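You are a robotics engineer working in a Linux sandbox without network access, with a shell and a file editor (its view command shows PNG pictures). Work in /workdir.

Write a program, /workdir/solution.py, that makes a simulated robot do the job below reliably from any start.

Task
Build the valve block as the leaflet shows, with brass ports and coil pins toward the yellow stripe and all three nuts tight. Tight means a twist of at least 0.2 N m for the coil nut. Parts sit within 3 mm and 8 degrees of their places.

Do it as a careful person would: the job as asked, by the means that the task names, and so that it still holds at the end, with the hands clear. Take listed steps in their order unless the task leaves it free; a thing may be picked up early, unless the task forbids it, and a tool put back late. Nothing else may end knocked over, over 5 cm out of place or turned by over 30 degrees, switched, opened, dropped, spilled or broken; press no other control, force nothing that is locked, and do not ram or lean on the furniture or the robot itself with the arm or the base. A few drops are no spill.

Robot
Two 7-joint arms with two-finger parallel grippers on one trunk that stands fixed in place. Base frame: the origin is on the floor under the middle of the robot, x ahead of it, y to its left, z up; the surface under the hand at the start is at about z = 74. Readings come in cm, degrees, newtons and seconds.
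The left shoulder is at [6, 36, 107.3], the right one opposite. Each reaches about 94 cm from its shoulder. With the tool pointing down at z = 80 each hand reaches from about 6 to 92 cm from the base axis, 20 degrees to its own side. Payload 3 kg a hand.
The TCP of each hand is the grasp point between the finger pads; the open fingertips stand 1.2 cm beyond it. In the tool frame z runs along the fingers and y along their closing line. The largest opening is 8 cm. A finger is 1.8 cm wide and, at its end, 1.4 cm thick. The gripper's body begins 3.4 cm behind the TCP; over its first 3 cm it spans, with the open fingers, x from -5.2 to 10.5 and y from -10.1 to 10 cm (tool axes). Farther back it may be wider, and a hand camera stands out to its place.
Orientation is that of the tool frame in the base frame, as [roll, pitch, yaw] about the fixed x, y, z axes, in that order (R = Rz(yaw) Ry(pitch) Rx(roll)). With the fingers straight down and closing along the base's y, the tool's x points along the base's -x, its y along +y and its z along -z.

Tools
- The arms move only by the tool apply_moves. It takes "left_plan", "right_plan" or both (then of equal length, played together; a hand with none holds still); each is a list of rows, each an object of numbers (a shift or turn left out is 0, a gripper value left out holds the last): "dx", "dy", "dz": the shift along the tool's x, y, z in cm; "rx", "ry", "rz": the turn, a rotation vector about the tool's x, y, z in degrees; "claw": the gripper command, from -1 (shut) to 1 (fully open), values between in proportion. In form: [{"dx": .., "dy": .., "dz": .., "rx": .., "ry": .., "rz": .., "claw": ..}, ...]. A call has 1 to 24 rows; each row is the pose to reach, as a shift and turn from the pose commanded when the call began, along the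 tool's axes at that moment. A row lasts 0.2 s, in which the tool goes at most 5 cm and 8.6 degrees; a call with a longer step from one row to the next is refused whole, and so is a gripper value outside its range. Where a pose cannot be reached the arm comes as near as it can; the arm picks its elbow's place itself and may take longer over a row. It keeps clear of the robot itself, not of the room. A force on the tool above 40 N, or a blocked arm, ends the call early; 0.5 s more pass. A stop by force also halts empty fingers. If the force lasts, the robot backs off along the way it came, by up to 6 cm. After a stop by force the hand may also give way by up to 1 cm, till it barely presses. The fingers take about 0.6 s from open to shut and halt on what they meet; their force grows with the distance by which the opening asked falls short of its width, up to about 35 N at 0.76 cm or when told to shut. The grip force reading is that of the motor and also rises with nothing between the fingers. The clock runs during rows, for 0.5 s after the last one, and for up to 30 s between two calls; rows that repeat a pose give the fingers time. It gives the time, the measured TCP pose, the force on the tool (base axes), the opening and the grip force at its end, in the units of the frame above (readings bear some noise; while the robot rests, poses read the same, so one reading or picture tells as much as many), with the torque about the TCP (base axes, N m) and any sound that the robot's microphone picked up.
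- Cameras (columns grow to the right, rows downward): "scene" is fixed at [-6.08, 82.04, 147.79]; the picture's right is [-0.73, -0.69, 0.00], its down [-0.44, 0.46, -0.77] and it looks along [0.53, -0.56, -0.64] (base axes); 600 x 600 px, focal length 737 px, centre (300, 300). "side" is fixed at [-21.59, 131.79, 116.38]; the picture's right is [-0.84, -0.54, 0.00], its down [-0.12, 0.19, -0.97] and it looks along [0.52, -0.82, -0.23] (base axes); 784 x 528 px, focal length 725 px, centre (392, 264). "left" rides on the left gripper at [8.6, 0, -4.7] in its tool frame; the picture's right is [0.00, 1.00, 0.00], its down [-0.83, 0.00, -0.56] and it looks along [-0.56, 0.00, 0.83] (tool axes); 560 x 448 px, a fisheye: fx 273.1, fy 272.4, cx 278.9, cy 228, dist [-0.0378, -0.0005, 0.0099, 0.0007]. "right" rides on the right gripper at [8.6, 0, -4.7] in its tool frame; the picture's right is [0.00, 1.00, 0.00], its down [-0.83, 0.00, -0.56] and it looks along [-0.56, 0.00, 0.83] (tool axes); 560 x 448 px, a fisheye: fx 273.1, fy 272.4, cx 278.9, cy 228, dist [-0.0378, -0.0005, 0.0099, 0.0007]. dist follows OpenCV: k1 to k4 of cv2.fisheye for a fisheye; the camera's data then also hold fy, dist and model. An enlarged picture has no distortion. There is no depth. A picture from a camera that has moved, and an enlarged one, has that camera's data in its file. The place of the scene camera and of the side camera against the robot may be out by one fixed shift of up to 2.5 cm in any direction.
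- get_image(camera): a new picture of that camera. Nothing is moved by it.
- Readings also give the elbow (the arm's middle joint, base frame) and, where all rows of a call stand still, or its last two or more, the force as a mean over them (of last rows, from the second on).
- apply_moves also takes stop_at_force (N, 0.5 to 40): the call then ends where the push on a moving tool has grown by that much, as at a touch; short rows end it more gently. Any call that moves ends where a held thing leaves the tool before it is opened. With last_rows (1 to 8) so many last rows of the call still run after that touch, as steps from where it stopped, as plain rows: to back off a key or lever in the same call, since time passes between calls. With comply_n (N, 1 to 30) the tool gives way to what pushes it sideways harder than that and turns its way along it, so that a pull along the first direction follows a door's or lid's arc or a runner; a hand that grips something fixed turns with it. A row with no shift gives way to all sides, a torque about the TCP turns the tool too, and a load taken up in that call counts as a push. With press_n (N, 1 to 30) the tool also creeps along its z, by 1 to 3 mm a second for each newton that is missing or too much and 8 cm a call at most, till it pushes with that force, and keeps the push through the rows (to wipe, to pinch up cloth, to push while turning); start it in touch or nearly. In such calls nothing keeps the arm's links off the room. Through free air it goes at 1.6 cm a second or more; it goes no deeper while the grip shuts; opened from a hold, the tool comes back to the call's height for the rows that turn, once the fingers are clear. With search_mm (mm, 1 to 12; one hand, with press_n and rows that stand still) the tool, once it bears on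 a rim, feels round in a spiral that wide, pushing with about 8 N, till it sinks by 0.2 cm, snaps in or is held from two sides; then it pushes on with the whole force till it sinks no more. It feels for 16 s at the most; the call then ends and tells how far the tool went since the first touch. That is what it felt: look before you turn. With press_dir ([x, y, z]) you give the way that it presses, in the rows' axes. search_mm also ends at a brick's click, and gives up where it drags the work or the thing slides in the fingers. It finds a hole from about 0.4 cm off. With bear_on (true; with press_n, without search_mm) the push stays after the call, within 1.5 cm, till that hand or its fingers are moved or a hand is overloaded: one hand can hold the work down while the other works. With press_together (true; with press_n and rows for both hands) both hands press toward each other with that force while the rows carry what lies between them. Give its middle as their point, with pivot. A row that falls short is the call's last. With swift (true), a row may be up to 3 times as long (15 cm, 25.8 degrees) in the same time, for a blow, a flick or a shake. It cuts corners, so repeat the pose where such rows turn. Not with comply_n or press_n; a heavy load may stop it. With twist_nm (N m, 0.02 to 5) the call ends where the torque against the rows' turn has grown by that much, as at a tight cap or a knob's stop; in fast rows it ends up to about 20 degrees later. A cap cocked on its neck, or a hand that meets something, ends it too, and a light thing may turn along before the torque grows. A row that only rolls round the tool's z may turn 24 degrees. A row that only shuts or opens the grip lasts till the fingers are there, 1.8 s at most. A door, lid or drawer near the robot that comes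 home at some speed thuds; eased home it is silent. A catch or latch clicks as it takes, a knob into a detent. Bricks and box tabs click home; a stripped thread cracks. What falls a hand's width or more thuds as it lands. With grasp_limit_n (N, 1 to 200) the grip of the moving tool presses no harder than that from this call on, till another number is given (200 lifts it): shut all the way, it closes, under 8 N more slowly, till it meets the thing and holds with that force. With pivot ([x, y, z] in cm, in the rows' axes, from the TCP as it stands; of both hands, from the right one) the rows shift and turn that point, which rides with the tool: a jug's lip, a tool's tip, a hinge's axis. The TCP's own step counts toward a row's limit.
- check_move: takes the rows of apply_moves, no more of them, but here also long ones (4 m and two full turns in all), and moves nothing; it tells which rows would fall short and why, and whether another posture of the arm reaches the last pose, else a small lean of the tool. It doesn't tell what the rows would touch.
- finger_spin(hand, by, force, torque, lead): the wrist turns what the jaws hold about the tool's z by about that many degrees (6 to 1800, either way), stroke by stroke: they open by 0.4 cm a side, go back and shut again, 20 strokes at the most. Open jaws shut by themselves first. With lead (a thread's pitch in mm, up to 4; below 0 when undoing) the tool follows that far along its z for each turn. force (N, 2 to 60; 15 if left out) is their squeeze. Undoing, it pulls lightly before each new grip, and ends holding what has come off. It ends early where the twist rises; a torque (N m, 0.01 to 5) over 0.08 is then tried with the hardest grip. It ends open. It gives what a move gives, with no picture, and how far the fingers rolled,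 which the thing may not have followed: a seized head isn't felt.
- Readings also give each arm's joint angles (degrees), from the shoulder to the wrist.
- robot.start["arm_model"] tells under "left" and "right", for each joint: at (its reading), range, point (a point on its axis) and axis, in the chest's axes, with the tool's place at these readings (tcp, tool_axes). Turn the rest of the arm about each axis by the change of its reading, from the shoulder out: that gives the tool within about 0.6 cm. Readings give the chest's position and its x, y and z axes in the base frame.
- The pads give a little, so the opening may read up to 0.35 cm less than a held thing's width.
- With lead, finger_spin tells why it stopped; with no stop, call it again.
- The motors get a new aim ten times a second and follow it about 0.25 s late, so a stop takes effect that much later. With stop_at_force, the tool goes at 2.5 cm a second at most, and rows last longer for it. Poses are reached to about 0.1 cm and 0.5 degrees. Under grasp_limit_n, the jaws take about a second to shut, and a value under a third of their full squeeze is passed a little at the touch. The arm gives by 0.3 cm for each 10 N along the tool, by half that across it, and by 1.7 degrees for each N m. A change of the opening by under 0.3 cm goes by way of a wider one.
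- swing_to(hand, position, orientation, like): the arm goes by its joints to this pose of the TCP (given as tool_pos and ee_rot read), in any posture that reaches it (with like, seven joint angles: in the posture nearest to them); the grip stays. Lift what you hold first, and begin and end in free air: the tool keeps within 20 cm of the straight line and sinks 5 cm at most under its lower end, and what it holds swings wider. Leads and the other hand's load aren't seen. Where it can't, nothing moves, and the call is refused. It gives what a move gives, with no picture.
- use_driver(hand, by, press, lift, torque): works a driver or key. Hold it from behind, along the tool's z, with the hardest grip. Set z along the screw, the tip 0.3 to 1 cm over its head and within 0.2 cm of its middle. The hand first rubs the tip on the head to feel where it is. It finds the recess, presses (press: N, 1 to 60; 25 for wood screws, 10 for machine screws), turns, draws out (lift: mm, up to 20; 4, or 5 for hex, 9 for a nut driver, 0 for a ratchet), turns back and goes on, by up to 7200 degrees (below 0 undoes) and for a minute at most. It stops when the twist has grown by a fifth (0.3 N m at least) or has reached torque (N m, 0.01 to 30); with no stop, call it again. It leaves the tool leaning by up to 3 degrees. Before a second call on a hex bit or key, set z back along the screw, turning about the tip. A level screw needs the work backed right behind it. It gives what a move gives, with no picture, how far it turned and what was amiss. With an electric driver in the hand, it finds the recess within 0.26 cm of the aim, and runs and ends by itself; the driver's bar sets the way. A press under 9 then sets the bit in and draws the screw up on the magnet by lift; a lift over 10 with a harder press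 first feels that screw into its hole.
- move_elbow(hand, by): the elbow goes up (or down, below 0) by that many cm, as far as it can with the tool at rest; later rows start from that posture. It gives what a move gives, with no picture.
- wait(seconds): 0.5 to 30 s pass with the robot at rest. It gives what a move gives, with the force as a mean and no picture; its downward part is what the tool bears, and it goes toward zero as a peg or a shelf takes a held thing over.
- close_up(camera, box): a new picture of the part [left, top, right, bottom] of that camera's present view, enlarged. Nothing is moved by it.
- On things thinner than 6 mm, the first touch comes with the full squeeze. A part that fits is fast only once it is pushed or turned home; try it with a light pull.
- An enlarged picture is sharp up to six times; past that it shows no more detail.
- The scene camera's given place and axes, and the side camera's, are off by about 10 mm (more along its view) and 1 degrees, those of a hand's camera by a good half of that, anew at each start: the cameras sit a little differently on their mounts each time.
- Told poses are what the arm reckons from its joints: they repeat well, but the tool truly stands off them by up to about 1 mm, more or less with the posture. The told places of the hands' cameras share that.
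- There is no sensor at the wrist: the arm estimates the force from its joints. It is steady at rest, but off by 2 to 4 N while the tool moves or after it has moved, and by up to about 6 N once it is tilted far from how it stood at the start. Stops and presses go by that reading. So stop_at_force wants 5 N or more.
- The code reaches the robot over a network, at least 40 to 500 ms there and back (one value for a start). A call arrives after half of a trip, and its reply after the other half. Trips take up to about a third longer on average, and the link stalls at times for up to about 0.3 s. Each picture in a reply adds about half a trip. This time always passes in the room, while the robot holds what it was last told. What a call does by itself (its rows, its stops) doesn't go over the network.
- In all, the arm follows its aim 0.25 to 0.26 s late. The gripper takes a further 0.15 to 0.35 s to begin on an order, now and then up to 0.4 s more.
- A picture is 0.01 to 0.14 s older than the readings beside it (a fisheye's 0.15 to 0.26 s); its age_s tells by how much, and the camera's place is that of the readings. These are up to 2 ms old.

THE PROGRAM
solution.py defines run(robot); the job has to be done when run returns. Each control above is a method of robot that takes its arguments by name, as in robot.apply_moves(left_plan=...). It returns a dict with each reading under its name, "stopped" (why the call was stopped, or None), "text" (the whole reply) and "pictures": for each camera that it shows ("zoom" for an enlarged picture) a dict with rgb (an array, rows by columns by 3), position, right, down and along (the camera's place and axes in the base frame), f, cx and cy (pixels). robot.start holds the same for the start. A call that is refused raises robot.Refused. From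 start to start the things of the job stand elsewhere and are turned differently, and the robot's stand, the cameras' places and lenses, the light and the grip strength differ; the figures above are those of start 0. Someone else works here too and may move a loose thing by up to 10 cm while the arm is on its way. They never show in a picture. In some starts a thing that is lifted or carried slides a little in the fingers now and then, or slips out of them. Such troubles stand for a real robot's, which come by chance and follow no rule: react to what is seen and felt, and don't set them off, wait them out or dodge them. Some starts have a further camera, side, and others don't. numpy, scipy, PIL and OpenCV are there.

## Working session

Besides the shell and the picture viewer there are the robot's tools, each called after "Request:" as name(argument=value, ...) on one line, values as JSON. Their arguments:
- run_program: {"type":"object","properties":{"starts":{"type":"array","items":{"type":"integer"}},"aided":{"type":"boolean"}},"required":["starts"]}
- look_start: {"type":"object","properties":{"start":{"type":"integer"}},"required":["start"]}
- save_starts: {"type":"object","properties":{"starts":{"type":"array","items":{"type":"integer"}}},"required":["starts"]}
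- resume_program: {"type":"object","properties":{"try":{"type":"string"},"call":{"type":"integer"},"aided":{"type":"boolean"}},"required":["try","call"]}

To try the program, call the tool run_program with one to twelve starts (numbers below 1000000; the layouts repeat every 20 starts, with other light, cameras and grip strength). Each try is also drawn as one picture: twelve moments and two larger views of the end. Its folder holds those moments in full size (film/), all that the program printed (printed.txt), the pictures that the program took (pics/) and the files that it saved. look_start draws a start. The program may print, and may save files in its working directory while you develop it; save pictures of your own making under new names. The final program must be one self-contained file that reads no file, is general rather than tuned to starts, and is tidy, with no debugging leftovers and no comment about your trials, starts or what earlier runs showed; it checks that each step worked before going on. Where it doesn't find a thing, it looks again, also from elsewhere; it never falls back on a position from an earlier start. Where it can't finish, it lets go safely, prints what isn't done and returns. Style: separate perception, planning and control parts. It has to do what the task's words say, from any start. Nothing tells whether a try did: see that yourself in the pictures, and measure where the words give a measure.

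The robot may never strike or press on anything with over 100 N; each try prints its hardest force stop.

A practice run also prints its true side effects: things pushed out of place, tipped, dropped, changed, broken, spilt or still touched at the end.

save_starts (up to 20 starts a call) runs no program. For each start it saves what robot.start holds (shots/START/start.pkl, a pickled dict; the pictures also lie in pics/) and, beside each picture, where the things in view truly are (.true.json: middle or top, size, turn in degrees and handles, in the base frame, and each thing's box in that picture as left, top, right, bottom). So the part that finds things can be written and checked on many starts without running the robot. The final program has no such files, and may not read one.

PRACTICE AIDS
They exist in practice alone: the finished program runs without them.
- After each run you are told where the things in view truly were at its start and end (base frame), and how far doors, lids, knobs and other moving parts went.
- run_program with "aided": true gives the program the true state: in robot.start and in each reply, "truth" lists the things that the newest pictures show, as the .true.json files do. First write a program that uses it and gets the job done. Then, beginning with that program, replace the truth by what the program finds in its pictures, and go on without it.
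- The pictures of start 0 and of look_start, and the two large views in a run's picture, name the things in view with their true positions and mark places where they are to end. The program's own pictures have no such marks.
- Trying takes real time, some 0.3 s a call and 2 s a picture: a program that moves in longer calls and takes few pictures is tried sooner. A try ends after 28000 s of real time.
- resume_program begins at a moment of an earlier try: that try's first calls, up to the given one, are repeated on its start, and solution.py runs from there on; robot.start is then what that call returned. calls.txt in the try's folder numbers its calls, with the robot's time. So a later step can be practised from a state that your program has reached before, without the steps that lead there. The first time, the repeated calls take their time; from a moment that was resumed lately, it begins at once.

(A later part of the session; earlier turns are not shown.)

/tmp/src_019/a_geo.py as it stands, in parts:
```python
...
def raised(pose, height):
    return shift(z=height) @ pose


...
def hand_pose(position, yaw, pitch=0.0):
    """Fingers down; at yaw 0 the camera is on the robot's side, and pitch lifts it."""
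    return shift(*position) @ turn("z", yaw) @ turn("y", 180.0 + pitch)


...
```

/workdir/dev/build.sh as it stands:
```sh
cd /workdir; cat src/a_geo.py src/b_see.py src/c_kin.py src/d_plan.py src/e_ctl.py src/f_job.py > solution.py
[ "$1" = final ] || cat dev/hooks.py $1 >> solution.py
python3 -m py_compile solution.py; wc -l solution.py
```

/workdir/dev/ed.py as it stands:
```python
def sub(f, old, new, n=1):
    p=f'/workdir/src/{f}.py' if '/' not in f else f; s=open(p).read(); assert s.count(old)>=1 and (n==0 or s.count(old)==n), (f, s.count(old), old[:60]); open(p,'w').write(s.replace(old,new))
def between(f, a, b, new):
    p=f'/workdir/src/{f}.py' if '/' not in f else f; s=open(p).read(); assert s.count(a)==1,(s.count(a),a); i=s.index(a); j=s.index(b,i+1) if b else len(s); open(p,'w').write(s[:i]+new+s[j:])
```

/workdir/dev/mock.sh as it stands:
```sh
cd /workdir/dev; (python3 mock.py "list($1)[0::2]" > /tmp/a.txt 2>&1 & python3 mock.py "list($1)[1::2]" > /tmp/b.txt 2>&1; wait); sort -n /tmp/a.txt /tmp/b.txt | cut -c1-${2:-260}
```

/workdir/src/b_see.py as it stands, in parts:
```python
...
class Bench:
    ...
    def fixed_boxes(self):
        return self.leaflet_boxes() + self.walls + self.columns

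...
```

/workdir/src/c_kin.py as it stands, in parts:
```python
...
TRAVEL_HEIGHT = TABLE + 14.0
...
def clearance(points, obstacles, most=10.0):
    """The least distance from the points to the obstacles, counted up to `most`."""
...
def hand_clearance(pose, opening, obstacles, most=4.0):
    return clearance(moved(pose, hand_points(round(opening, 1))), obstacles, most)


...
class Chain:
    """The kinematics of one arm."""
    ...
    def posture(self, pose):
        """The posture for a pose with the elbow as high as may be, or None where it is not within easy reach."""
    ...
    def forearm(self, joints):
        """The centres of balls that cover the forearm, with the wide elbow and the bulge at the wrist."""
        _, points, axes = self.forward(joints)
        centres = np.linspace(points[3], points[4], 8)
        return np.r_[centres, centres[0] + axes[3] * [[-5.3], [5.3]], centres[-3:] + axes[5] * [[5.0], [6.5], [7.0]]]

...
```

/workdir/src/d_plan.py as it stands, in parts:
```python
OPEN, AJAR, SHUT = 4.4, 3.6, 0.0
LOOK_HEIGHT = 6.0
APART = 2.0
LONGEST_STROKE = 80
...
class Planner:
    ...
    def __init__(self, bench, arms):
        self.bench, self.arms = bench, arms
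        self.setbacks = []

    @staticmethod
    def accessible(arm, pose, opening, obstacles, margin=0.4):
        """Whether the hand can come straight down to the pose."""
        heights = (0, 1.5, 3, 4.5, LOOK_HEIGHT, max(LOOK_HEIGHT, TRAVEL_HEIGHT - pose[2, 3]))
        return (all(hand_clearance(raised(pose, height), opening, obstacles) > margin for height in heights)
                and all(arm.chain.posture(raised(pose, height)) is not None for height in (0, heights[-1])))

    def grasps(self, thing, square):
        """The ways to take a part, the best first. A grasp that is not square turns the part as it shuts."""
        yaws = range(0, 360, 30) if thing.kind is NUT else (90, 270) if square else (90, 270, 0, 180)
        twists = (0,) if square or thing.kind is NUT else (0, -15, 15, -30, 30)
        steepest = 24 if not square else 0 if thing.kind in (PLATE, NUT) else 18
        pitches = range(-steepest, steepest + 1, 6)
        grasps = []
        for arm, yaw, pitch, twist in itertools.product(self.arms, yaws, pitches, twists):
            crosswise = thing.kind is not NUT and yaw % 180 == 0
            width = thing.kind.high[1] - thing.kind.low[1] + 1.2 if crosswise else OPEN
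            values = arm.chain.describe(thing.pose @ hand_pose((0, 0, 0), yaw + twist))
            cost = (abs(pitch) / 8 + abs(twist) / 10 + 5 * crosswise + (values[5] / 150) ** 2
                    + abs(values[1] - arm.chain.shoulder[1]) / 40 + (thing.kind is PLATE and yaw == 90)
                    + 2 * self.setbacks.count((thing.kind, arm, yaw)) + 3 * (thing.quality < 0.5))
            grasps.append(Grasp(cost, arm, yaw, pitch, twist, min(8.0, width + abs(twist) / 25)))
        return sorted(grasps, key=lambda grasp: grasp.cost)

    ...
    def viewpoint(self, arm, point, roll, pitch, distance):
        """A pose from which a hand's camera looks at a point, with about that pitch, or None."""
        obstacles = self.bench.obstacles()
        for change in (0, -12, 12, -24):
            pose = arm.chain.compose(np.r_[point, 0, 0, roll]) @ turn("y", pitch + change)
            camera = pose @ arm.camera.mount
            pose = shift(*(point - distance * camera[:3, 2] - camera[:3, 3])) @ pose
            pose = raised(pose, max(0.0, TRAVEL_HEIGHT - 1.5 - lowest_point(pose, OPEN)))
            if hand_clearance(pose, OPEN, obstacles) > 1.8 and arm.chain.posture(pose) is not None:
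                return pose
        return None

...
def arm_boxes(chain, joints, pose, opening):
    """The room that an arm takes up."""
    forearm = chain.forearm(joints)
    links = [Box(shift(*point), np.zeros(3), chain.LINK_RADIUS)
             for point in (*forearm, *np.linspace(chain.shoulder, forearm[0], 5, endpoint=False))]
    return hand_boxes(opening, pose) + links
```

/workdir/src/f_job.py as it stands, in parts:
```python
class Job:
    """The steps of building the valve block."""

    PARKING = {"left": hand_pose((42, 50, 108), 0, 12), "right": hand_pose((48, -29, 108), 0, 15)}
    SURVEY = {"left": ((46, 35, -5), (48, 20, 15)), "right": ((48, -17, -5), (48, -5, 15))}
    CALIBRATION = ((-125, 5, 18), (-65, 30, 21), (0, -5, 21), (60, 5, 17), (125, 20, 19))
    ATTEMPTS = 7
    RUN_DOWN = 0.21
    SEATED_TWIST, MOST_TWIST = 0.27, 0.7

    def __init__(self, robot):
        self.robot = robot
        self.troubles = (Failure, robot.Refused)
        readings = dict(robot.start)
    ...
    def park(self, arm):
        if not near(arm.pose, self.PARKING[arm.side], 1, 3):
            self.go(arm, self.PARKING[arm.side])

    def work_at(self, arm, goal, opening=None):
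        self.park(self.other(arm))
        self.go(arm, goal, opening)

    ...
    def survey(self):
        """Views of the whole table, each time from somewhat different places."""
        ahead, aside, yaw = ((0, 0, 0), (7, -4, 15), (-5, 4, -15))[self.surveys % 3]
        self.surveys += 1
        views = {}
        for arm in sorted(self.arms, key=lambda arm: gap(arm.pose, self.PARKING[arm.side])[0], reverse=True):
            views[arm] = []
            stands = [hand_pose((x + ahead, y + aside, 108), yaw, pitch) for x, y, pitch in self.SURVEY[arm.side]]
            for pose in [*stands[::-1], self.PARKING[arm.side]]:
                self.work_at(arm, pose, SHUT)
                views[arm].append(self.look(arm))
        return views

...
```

View /tmp/m.png

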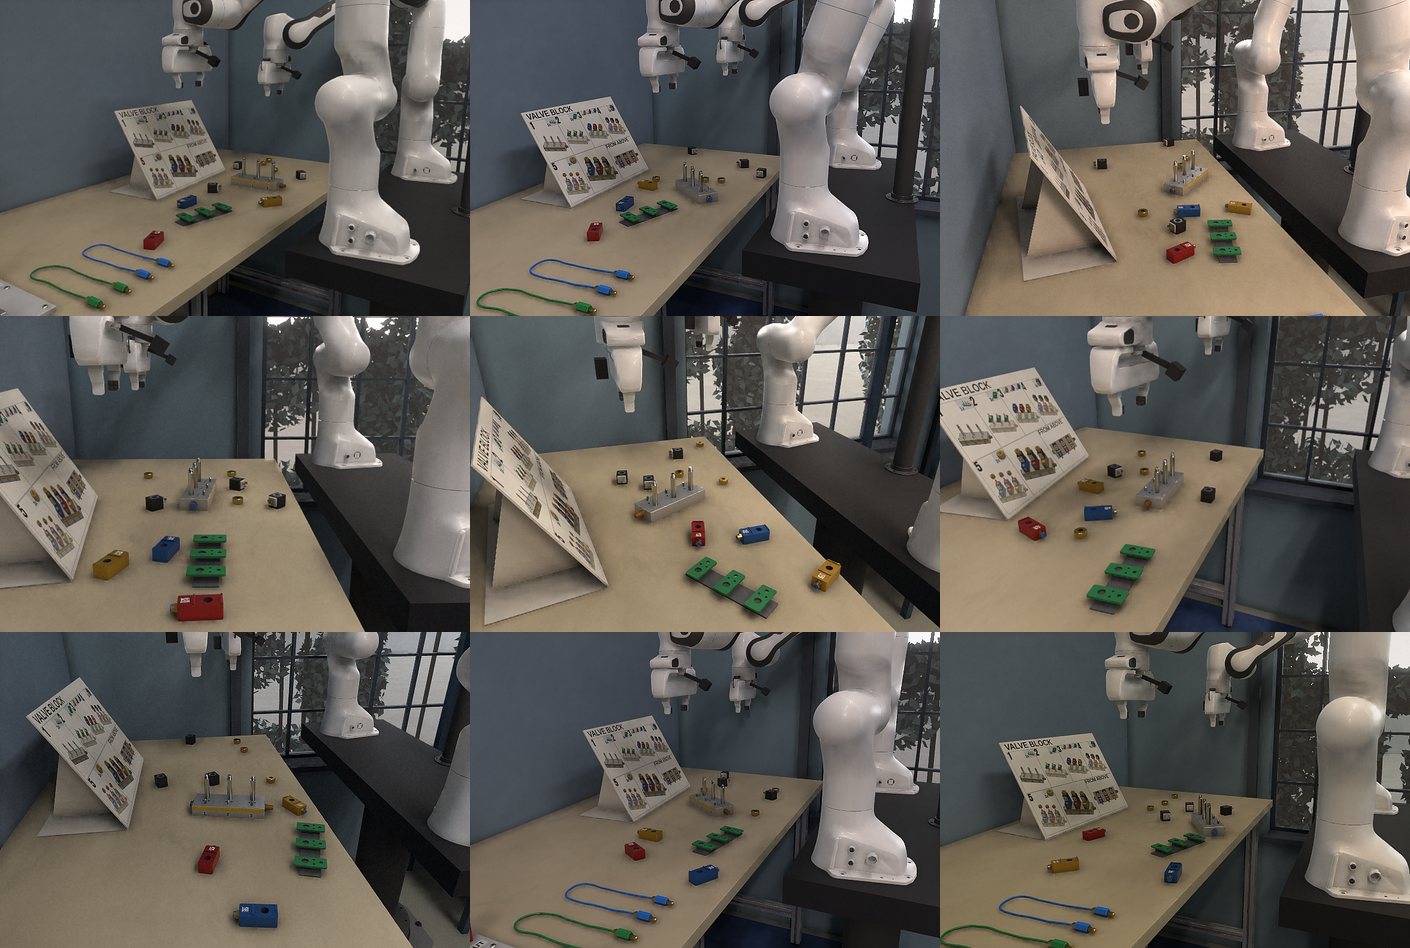

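```bash
cd /workdir/dev && python3 - <<'E'
from ed import *
sub('d_plan',"LOOK_HEIGHT = 6.0\n",'''PARKING = {"left": hand_pose((38, 62, 108), 0, 12), "right": hand_pose((48, -29, 108), 0, 15)}\nLOOK_HEIGHT = 6.0\n''')
between('d_plan','        self.setbacks = []','    def grasps(','''        self.setbacks = []
        self.parked_other = {}
        for arm, other in itertools.permutations(arms):
            pose = PARKING[other.side]
            self.parked_other[arm] = arm_boxes(other.chain, other.chain.posture(pose), pose, OPEN)

    def reaches(self, arm, pose):
        """Whether the arm gets to a pose while the other is parked."""
        joints, other = arm.chain.posture(pose), self.parked_other[arm]
        return (joints is not None and hand_clearance(pose, OPEN, other) > 2.5
                and clearance(arm.chain.forearm(joints), other + self.bench.fixed_boxes()) > Chain.LINK_RADIUS + 2)

    def accessible(self, arm, pose, opening, obstacles, margin=0.4):
        """Whether the hand can come straight down to the pose."""
        heights = (0, 1.5, 3, 4.5, LOOK_HEIGHT, max(LOOK_HEIGHT, TRAVEL_HEIGHT - pose[2, 3]))
        return (all(hand_clearance(raised(pose, height), opening, obstacles) > margin for height in heights)
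                and all(self.reaches(arm, raised(pose, height)) for height in (0, heights[-1])))

''')
sub('d_plan',"> 1.8 and arm.chain.posture(pose) is not None:","> 1.8 and self.reaches(arm, pose):")
between('f_job','    PARKING = {','    CALIBRATION','''    SURVEY = {"left": ((48, 20, 15), (46, 35, -5), (42, 50, 12)), "right": ((48, -5, 15), (48, -17, -5), (48, -25, 15))}
''')
sub('f_job',"self.PARKING","PARKING",0)
between('f_job','            stands = [hand_pose','                views[arm].append','''            for x, y, pitch in self.SURVEY[arm.side]:
                self.work_at(arm, hand_pose((x + ahead, y + aside, 108), yaw, pitch), SHUT)
''')
E
time sh mock.sh 'range(20)'
```

```text
0 ok l80n l65c l60c 1351/24s
1 ok l80n l60c r70c 1339/17s
2 ok Rb Rc r40n l20c l75n 1427/13s
3 ok Rn l75n l65c r45n 1415/23s
4 ok Rp Rn r70n l60c l60n 1387/18s
5 ok l80n l65c r80n 1346/19s
6 ok l60n l60c r80n 1301/12s
7 ok l80n l75c l75n 1366/22s
8 ok Rp l80n r60c l80n 1323/13s
9 ok l80n l60c r80n 1345/13s
10 ok Rn l80n l60c r80n 1398/15s
11 ok Rb l80n l60c r80n 1325/11s
12 ok Rn r80n l65c l70n 1359/12s
13 ok Rc r70n r60c l70n 1411/12s
14 ok Rc l75n r75c l60c 1374/13s
15 ok Rp l70n r60c l80n 1334/11s
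16 ok l80n l60c r70n 1313/11s
17 ok Rb Rc l70n l65c r80n 1294/10s
18 ok Rp Rc r55n l60c l80n 1396/14s
19 ok r80n l65c l80n 1297/12s
real	2m30.049s
user	4m52.989s
sys	0m0.560s
```

```bash
cd /workdir && sh dev/build.sh
```

```text
1882 solution.py
```

Request:
run_program(starts=[33,40,42,43,44,48,50,58], aided=true)

```text
start 33: the program ran to its end; ended at 1466 s after 661 calls; force stops 0; side effects: none; picture: runs/020_start33/film.png
truly, at the start (base frame, cm): valve manifold middle [62.0, 8.5, 78.5], turned 93.0 degrees; seal plate middle [53.5, 47.7, 75.6], turned -85.0 degrees; valve body middle [69.2, 24.5, 75.2], turned -59.0 degrees; solenoid coil middle [77.8, 2.5, 75.4], turned -111.0 degrees; seal plate middle [54.1, 41.6, 75.6], turned -85.0 degrees; valve body middle [77.8, 35.8, 75.2], turned -109.0 degrees; solenoid coil middle [56.2, -21.6, 75.4], turned -16.0 degrees; seal plate middle [54.7, 35.4, 75.6], turned -85.0 degrees; valve body middle [79.3, 12.9, 75.2], turned 85.0 degrees; solenoid coil middle [50.1, 6.5, 75.4], turned -2.0 degrees; coil nut middle [68.5, 33.0, 74.7], turned -145.0 degrees; coil nut middle [78.8, -15.3, 74.7], turned 18.0 degrees; coil nut middle [71.3, -1.9, 74.7], turned 171.0 degrees; seal rest middle [54.1, 41.6, 74.7], turned -85.0 degrees
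truly, at the end (base frame, cm): valve manifold middle [62.2, 8.3, 78.5], turned 93.0 degrees; seal plate middle [62.0, 13.2, 77.0], turned 93.0 degrees; valve body middle [62.9, 2.3, 78.4], turned 92.0 degrees; solenoid coil middle [61.8, 7.7, 80.8], turned 92.0 degrees; seal plate middle [62.2, 7.7, 77.0], turned 93.0 degrees; valve body middle [62.7, 7.7, 78.4], turned 93.0 degrees; solenoid coil middle [62.1, 2.3, 80.8], turned 91.0 degrees; seal plate middle [62.5, 2.2, 77.0], turned 93.0 degrees; valve body middle [62.4, 13.3, 78.4], turned 92.0 degrees; solenoid coil middle [61.6, 13.2, 80.8], turned 92.0 degrees; coil nut middle [61.5, 2.2, 82.9], turned -99.0 degrees; coil nut middle [61.2, 7.7, 82.9], turned 65.0 degrees; coil nut middle [61.0, 13.2, 82.9], turned -144.0 degrees; blue plug middle [54.1, 69.5, 74.7], turned -90.0 degrees; blue plug middle [54.1, 75.5, 74.7], turned -90.0 degrees; green plug middle [54.1, 81.5, 74.7], turned -90.0 degrees
[c168] Station 1: the coil is not where it was.
[c488] Tightening nut 2: the right arm stopped: it fell short.
[c582] Tightening nut 3: it found no way there; nothing moved.
END [4, 4, 4] {0, 1, 2} 2547s real

start 40: the program ran to its end; ended at 1320 s after 606 calls; force stops 0; side effects: none; picture: runs/020_start40/film.png
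truly, at the start (base frame, cm): valve manifold middle [46.7, 7.9, 78.5], turned -176.0 degrees; seal plate middle [45.9, 47.8, 75.6], turned -105.0 degrees; valve body middle [54.1, 37.5, 75.2], turned 178.0 degrees; solenoid coil middle [55.1, 21.7, 75.4], turned -62.0 degrees; seal plate middle [44.3, 41.8, 75.6], turned -105.0 degrees; valve body middle [43.5, 62.4, 75.2], turned 20.0 degrees; solenoid coil middle [65.1, -7.8, 75.4], turned -173.0 degrees; seal plate middle [42.7, 35.8, 75.6], turned -105.0 degrees; valve body middle [33.9, 23.6, 75.2], turned 142.0 degrees; solenoid coil middle [37.9, -7.9, 75.4], turned -131.0 degrees; coil nut middle [50.7, -11.9, 74.7], turned -179.0 degrees; coil nut middle [60.3, -25.1, 74.7], turned -169.0 degrees; coil nut middle [59.5, -18.7, 74.7], turned -62.0 degrees; leaflet middle [75.5, 18.6, 87.3], turned -86.0 degrees; seal rest middle [44.3, 41.8, 74.7], turned -105.0 degrees
truly, at the end (base frame, cm): valve manifold middle [46.6, 7.7, 78.5], turned 177.0 degrees; seal plate middle [41.7, 7.9, 77.0], turned 177.0 degrees; valve body middle [52.7, 7.7, 78.4], turned 176.0 degrees; solenoid coil middle [52.7, 7.0, 80.8], turned 176.0 degrees; seal plate middle [47.2, 7.6, 77.0], turned 176.0 degrees; valve body middle [47.2, 8.0, 78.4], turned 177.0 degrees; solenoid coil middle [47.2, 7.2, 80.8], turned 175.0 degrees; seal plate middle [52.7, 7.3, 77.0], turned 177.0 degrees; valve body middle [41.8, 8.3, 78.4], turned 177.0 degrees; solenoid coil middle [41.7, 7.5, 80.8], turned 176.0 degrees; coil nut middle [41.7, 6.9, 82.9], turned -59.0 degrees; coil nut middle [52.6, 6.4, 82.9], turned -48.0 degrees; coil nut middle [47.2, 6.6, 82.9], turned 54.0 degrees; blue plug middle [34.0, 69.5, 74.7], turned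 -90.0 degrees; blue plug middle [34.0, 75.5, 74.7], turned -90.0 degrees; blue air hose middle [46.0, 72.5, 74.3]
END [4, 4, 4] {0, 1, 2} 2068s real

start 42: the program ran to its end; ended at 1550 s after 733 calls; force stops 0; side effects: none; picture: runs/020_start42/film.png
truly, at the start (base frame, cm): valve manifold middle [60.4, 23.8, 78.5], turned 12.0 degrees; seal plate middle [51.0, 47.7, 75.6], turned -112.0 degrees; valve body middle [47.6, 58.4, 75.2], turned 103.0 degrees; solenoid coil middle [83.4, -1.6, 75.4], turned 177.0 degrees; seal plate middle [48.7, 41.9, 75.6], turned -112.0 degrees; valve body middle [39.2, 39.6, 75.2], turned 174.0 degrees; solenoid coil middle [74.3, -1.5, 75.4], turned 82.0 degrees; seal plate middle [46.3, 36.2, 75.6], turned -112.0 degrees; valve body middle [62.8, 36.4, 75.2], turned 106.0 degrees; solenoid coil middle [47.1, -25.0, 75.4], turned -43.0 degrees; coil nut middle [51.6, 1.9, 74.7], turned 68.0 degrees; coil nut middle [39.7, -5.3, 74.7], turned -178.0 degrees; coil nut middle [43.7, 0.1, 74.7], turned 137.0 degrees; seal rest middle [48.7, 41.9, 74.7], turned -112.0 degrees
truly, at the end (base frame, cm): valve manifold middle [60.0, 23.8, 78.5], turned 9.0 degrees; seal plate middle [64.8, 24.5, 77.0], turned 9.0 degrees; valve body middle [54.0, 22.5, 78.4], turned 9.0 degrees; solenoid coil middle [64.7, 24.9, 80.8], turned 8.0 degrees; seal plate middle [59.4, 23.7, 77.0], turned 9.0 degrees; valve body middle [59.4, 23.3, 78.4], turned 8.0 degrees; solenoid coil middle [59.3, 24.1, 80.8], turned 8.0 degrees; seal plate middle [53.9, 22.9, 77.0], turned 9.0 degrees; valve body middle [64.8, 24.1, 78.4], turned 8.0 degrees; solenoid coil middle [53.9, 23.2, 80.8], turned 9.0 degrees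; coil nut middle [59.2, 24.7, 82.9], turned 37.0 degrees; coil nut middle [53.8, 23.8, 82.9], turned 141.0 degrees; coil nut middle [64.7, 25.5, 82.9], turned 98.0 degrees; blue plug middle [44.0, 69.5, 74.7], turned -90.0 degrees; blue plug middle [44.0, 75.5, 74.7], turned -90.0 degrees; green plug middle [44.0, 81.5, 74.7], turned -90.0 degrees
[c132] Station 2: the red body is not where it was.
[c202] Station 3: the left arm stopped: stopped in row 9 (left hand): the held thing left the tool; the commanded pose is now the measured one.
[c316] Station 3: the left arm stopped: stopped in row 8 (left hand): the held thing left the tool; the commanded pose is now the measured one.
[c373] Station 1: the right arm stopped: stopped in row 8 (right hand): the held thing left the tool; the commanded pose is now the measured one.
END [4, 4, 4] {0, 1, 2} 2505s real

start 43: the program ran to its end; ended at 732 s after 290 calls; force stops 0; side effects: none; picture: runs/020_start43/film.png
truly, at the start (base frame, cm): valve manifold middle [58.0, 22.2, 78.5], turned -171.0 degrees; seal plate middle [46.8, 43.3, 75.6], turned -84.0 degrees; valve body middle [63.4, 47.6, 75.2], turned 132.0 degrees; solenoid coil middle [40.3, -25.2, 75.4], turned 75.0 degrees; seal plate middle [47.5, 37.2, 75.6], turned -84.0 degrees; valve body middle [41.8, 59.0, 75.2], turned 15.0 degrees; solenoid coil middle [64.4, 8.6, 75.4], turned 144.0 degrees; seal plate middle [48.2, 31.0, 75.6], turned -84.0 degrees; valve body middle [42.6, 12.5, 75.2], turned 68.0 degrees; solenoid coil middle [54.7, 13.3, 75.4], turned 13.0 degrees; coil nut middle [56.3, -19.0, 74.7], turned -116.0 degrees; coil nut middle [72.8, -25.7, 74.7], turned 19.0 degrees; coil nut middle [46.4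, -11.8, 74.7], turned -127.0 degrees; seal rest middle [47.5, 37.2, 74.7], turned -84.0 degrees; leaflet middle [83.8, 23.3, 87.3], turned -91.0 degrees
truly, at the end (base frame, cm): valve manifold middle [58.1, 22.1, 78.5], turned -171.0 degrees; seal plate middle [47.5, 40.2, 74.6], turned 115.0 degrees; valve body middle [63.4, 47.6, 75.2], turned 132.0 degrees; solenoid coil middle [40.3, -25.2, 75.4], turned 75.0 degrees; seal plate middle [64.1, 23.0, 77.0], turned -171.0 degrees; valve body middle [41.8, 59.0, 75.2], turned 15.0 degrees; solenoid coil middle [64.4, 8.6, 75.4], turned 144.0 degrees; seal plate middle [58.6, 22.2, 77.0], turned -172.0 degrees; valve body middle [42.6, 12.5, 75.2], turned 68.0 degrees; solenoid coil middle [54.7, 13.3, 75.4], turned 13.0 degrees; coil nut middle [56.3, -19.0, 74.7], turned -116.0 degrees; coil nut middle [72.8, -25.7, 74.7], turned 19.0 degrees; coil nut middle [46.4, -11.8, 74.7], turned -127.0 degrees; blue plug middle [44.0, 69.5, 74.7], turned -90.0 degrees; blue plug middle [44.0, 75.5, 74.7], turned -90.0 degrees; green plug middle [44.0, 81.5, 74.7], turned -90.0 degrees
[c102] Station 3: the left arm stopped: stopped in row 9 (left hand): the held thing left the tool; the commanded pose is now the measured one.
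[c125] Station 3: the fingers met something beside the seal plate.
[c152] Station 3: the fingers met something beside the seal plate.
[c183] Station 3: the fingers met something beside the seal plate.
[c212] Station 3: the fingers met something beside the seal plate.
[c242] Station 3: the fingers met something beside the seal plate.
[c271] Station 3: the fingers met something beside the seal plate.
[c271] Giving up: the seal plate could not be fitted on station 3.
[c290] Not done: station 1 lacks its body, coil, nut.
[c290] Not done: station 2 lacks its body, coil, nut.
[c290] Not done: station 3 lacks its plate, body, coil, nut.
END [1, 1, 0] set() 829s real

start 44: the program ran to its end; ended at 1333 s after 629 calls; force stops 1, the hardest at 40 N; side effects: none; picture: runs/020_start44/film.png
truly, at the start (base frame, cm): valve manifold middle [47.8, 7.8, 78.5], turned 70.0 degrees; seal plate middle [38.9, 43.1, 75.6], turned -90.0 degrees; valve body middle [32.1, 20.9, 75.2], turned 26.0 degrees; solenoid coil middle [46.6, -16.1, 75.4], turned -170.0 degrees; seal plate middle [38.8, 36.9, 75.6], turned -90.0 degrees; valve body middle [49.2, 35.5, 75.2], turned 92.0 degrees; solenoid coil middle [40.9, -20.5, 75.4], turned -171.0 degrees; seal plate middle [38.8, 30.7, 75.6], turned -90.0 degrees; valve body middle [58.0, 50.3, 75.2], turned -13.0 degrees; solenoid coil middle [41.3, -10.8, 75.4], turned -3.0 degrees; coil nut middle [29.8, -16.7, 74.7], turned -67.0 degrees; coil nut middle [34.0, -24.9, 74.7], turned 27.0 degrees; coil nut middle [35.2, 9.3, 74.7], turned 85.0 degrees; leaflet middle [80.2, 11.3, 87.3], turned -98.0 degrees; seal rest middle [38.8, 36.9, 74.7], turned -90.0 degrees
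truly, at the end (base frame, cm): valve manifold middle [47.7, 7.8, 78.5], turned 66.0 degrees; seal plate middle [49.7, 12.2, 77.0], turned 66.0 degrees; valve body middle [45.6, 2.0, 78.4], turned 66.0 degrees; solenoid coil middle [47.0, 7.4, 80.8], turned 65.0 degrees; seal plate middle [47.4, 7.2, 77.0], turned 66.0 degrees; valve body middle [47.8, 7.1, 78.4], turned 66.0 degrees; solenoid coil middle [44.9, 2.3, 80.8], turned 65.0 degrees; seal plate middle [45.2, 2.2, 77.0], turned 65.0 degrees; valve body middle [50.0, 12.0, 78.4], turned 66.0 degrees; solenoid coil middle [49.3, 12.3, 80.8], turned 65.0 degrees; coil nut middle [46.5, 7.6, 82.9], turned -58.0 degrees; coil nut middle [48.8, 12.6, 82.9], turned 54.0 degrees; coil nut middle [44.3, 2.6, 82.9], turned 97.0 degrees; blue plug middle [34.0, 69.5, 74.7], turned -90.0 degrees; blue plug middle [34.0, 75.5, 74.7], turned -90.0 degrees; blue air hose middle [46.0, 72.5, 74.3]
[c141] Station 1: the blue body is not where it was.
END [4, 4, 4] {0, 1, 2} 2266s real

start 48: the program ran to its end; ended at 1415 s after 686 calls; force stops 0; side effects: none; picture: runs/020_start48/film.png
truly, at the start (base frame, cm): valve manifold middle [59.4, 8.6, 78.5], turned 161.0 degrees; seal plate middle [46.7, 46.0, 75.6], turned -122.0 degrees; valve body middle [65.7, 39.9, 75.2], turned 101.0 degrees; solenoid coil middle [57.7, -10.7, 75.4], turned -26.0 degrees; seal plate middle [43.4, 40.7, 75.6], turned -122.0 degrees; valve body middle [59.9, 32.4, 75.2], turned 80.0 degrees; solenoid coil middle [63.8, -24.9, 75.4], turned -80.0 degrees; seal plate middle [40.1, 35.5, 75.6], turned -122.0 degrees; valve body middle [59.6, 48.1, 75.2], turned 98.0 degrees; solenoid coil middle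 [68.0, -1.9, 75.4], turned 155.0 degrees; coil nut middle [56.5, 21.0, 74.7], turned 57.0 degrees; coil nut middle [39.0, 9.7, 74.7], turned 35.0 degrees; coil nut middle [51.5, -14.3, 74.7], turned -114.0 degrees; leaflet middle [90.4, 16.2, 87.3], turned -98.0 degrees; seal rest middle [43.4, 40.7, 74.7], turned -122.0 degrees
truly, at the end (base frame, cm): valve manifold middle [59.4, 8.4, 78.5], turned 158.0 degrees; seal plate middle [60.0, 8.2, 77.0], turned 158.0 degrees; valve body middle [65.3, 6.5, 78.4], turned 157.0 degrees; solenoid coil middle [59.8, 7.8, 80.8], turned 156.0 degrees; seal plate middle [65.1, 6.1, 77.0], turned 158.0 degrees; valve body middle [60.2, 8.5, 78.4], turned 157.0 degrees; solenoid coil middle [65.0, 5.8, 80.8], turned 158.0 degrees; seal plate middle [54.9, 10.2, 77.0], turned 158.0 degrees; valve body middle [55.0, 10.6, 78.4], turned 158.0 degrees; solenoid coil middle [54.8, 9.9, 80.8], turned 157.0 degrees; coil nut middle [64.7, 5.2, 82.9], turned 168.0 degrees; coil nut middle [54.5, 9.3, 82.9], turned 142.0 degrees; coil nut middle [59.6, 7.3, 82.9], turned -7.0 degrees; blue plug middle [44.1, 69.5, 74.7], turned -90.0 degrees; blue plug middle [44.1, 75.5, 74.7], turned -90.0 degrees; green plug middle [44.1, 81.5, 74.7], turned -90.0 degrees
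[c136] Station 1: the fingers met something beside the blue body.
[c514] Tightening nut 2: the right arm stopped: it fell short.
[c549] Tightening nut 2: the right arm stopped: it fell short.
END [4, 4, 4] {0, 1, 2} 2393s real

start 50: the program ran to its end; ended at 1388 s after 638 calls; force stops 0; side effects: none; picture: runs/020_start50/film.png
truly, at the start (base frame, cm): valve manifold middle [39.8, -4.6, 78.5], turned -134.0 degrees; seal plate middle [42.3, 36.4, 75.6], turned -102.0 degrees; valve body middle [45.5, 15.1, 75.2], turned 80.0 degrees; solenoid coil middle [50.4, 22.9, 75.4], turned 116.0 degrees; seal plate middle [41.0, 30.3, 75.6], turned -102.0 degrees; valve body middle [51.8, 33.7, 75.2], turned -66.0 degrees; solenoid coil middle [64.8, -24.2, 75.4], turned 84.0 degrees; seal plate middle [39.7, 24.3, 75.6], turned -102.0 degrees; valve body middle [31.8, 16.6, 75.2], turned 58.0 degrees; solenoid coil middle [37.7, -41.4, 75.4], turned 111.0 degrees; coil nut middle [38.6, -17.6, 74.7], turned 95.0 degrees; coil nut middle [56.8, 12.9, 74.7], turned 90.0 degrees; coil nut middle [34.9, -24.1, 74.7], turned 129.0 degrees; leaflet middle [77.8, 13.0, 87.3], turned -83.0 degrees; seal rest middle [41.0, 30.3, 74.7], turned -102.0 degrees
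truly, at the end (base frame, cm): valve manifold middle [39.7, -5.0, 78.5], turned -136.0 degrees; seal plate middle [44.1, -0.7, 77.0], turned -135.0 degrees; valve body middle [43.8, -0.4, 78.4], turned -135.0 degrees; solenoid coil middle [40.4, -4.8, 80.8], turned -136.0 degrees; seal plate middle [40.2, -4.6, 77.0], turned -136.0 degrees; valve body middle [39.9, -4.3, 78.4], turned -136.0 degrees; solenoid coil middle [44.4, -1.0, 80.8], turned -136.0 degrees; seal plate middle [36.2, -8.4, 77.0], turned -135.0 degrees; valve body middle [36.0, -8.1, 78.4], turned -135.0 degrees; solenoid coil middle [36.5, -8.6, 80.8], turned -136.0 degrees; coil nut middle [40.9, -5.3, 82.9], turned -79.0 degrees; coil nut middle [44.8, -1.4, 82.9], turned -78.0 degrees; coil nut middle [36.9, -9.1, 82.9], turned -53.0 degrees; blue plug middle [34.1, 59.5, 74.7], turned -90.0 degrees; blue plug middle [34.1, 65.5, 74.7], turned -90.0 degrees; blue air hose middle [46.0, 62.5, 74.3]
[c483] Tightening nut 2: it found no way there; nothing moved.
END [4, 4, 4] {0, 1, 2} 2402s real

start 58: the program ran to its end; ended at 1383 s after 612 calls; force stops 0; side effects: none; picture: runs/020_start58/film.png
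truly, at the start (base frame, cm): valve manifold middle [51.2, 4.3, 78.5], turned 16.0 degrees; seal plate middle [34.6, 41.2, 75.6], turned -68.0 degrees; valve body middle [29.5, 16.0, 75.2], turned -25.0 degrees; solenoid coil middle [47.4, -5.6, 75.4], turned 119.0 degrees; seal plate middle [36.9, 35.4, 75.6], turned -68.0 degrees; valve body middle [49.5, 28.2, 75.2], turned 141.0 degrees; solenoid coil middle [49.3, -22.3, 75.4], turned -64.0 degrees; seal plate middle [39.3, 29.7, 75.6], turned -68.0 degrees; valve body middle [54.6, 42.8, 75.2], turned 172.0 degrees; solenoid coil middle [59.6, -23.9, 75.4], turned 178.0 degrees; coil nut middle [36.6, -18.6, 74.7], turned 164.0 degrees; coil nut middle [30.0, 0.3, 74.7], turned -164.0 degrees; coil nut middle [32.0, -12.3, 74.7], turned -47.0 degrees; leaflet middle [76.1, 14.7, 87.3], turned -95.0 degrees; seal rest middle [36.9, 35.4, 74.7], turned -68.0 degrees
truly, at the end (base frame, cm): valve manifold middle [51.0, 4.4, 78.5], turned 12.0 degrees; seal plate middle [55.8, 5.3, 77.0], turned 12.0 degrees; valve body middle [45.2, 2.7, 78.4], turned 11.0 degrees; solenoid coil middle [55.7, 5.7, 80.8], turned 11.0 degrees; seal plate middle [50.4, 4.3, 77.0], turned 12.0 degrees; valve body middle [50.5, 3.9, 78.4], turned 11.0 degrees; solenoid coil middle [45.0, 3.5, 80.8], turned 12.0 degrees; seal plate middle [45.0, 3.1, 77.0], turned 12.0 degrees; valve body middle [55.9, 5.0, 78.4], turned 11.0 degrees; solenoid coil middle [50.4, 4.6, 80.8], turned 10.0 degrees; coil nut middle [44.9, 4.1, 82.9], turned 132.0 degrees; coil nut middle [55.6, 6.3, 82.9], turned 169.0 degrees; coil nut middle [50.3, 5.2, 82.9], turned -80.0 degrees; blue plug middle [34.0, 59.5, 74.7], turned -90.0 degrees;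 blue plug middle [34.0, 65.5, 74.7], turned -90.0 degrees; blue air hose middle [46.0, 62.5, 74.3]
[c532] Tightening nut 3: it found no way there; nothing moved.
END [4, 4, 4] {0, 1, 2} 2439s real
```

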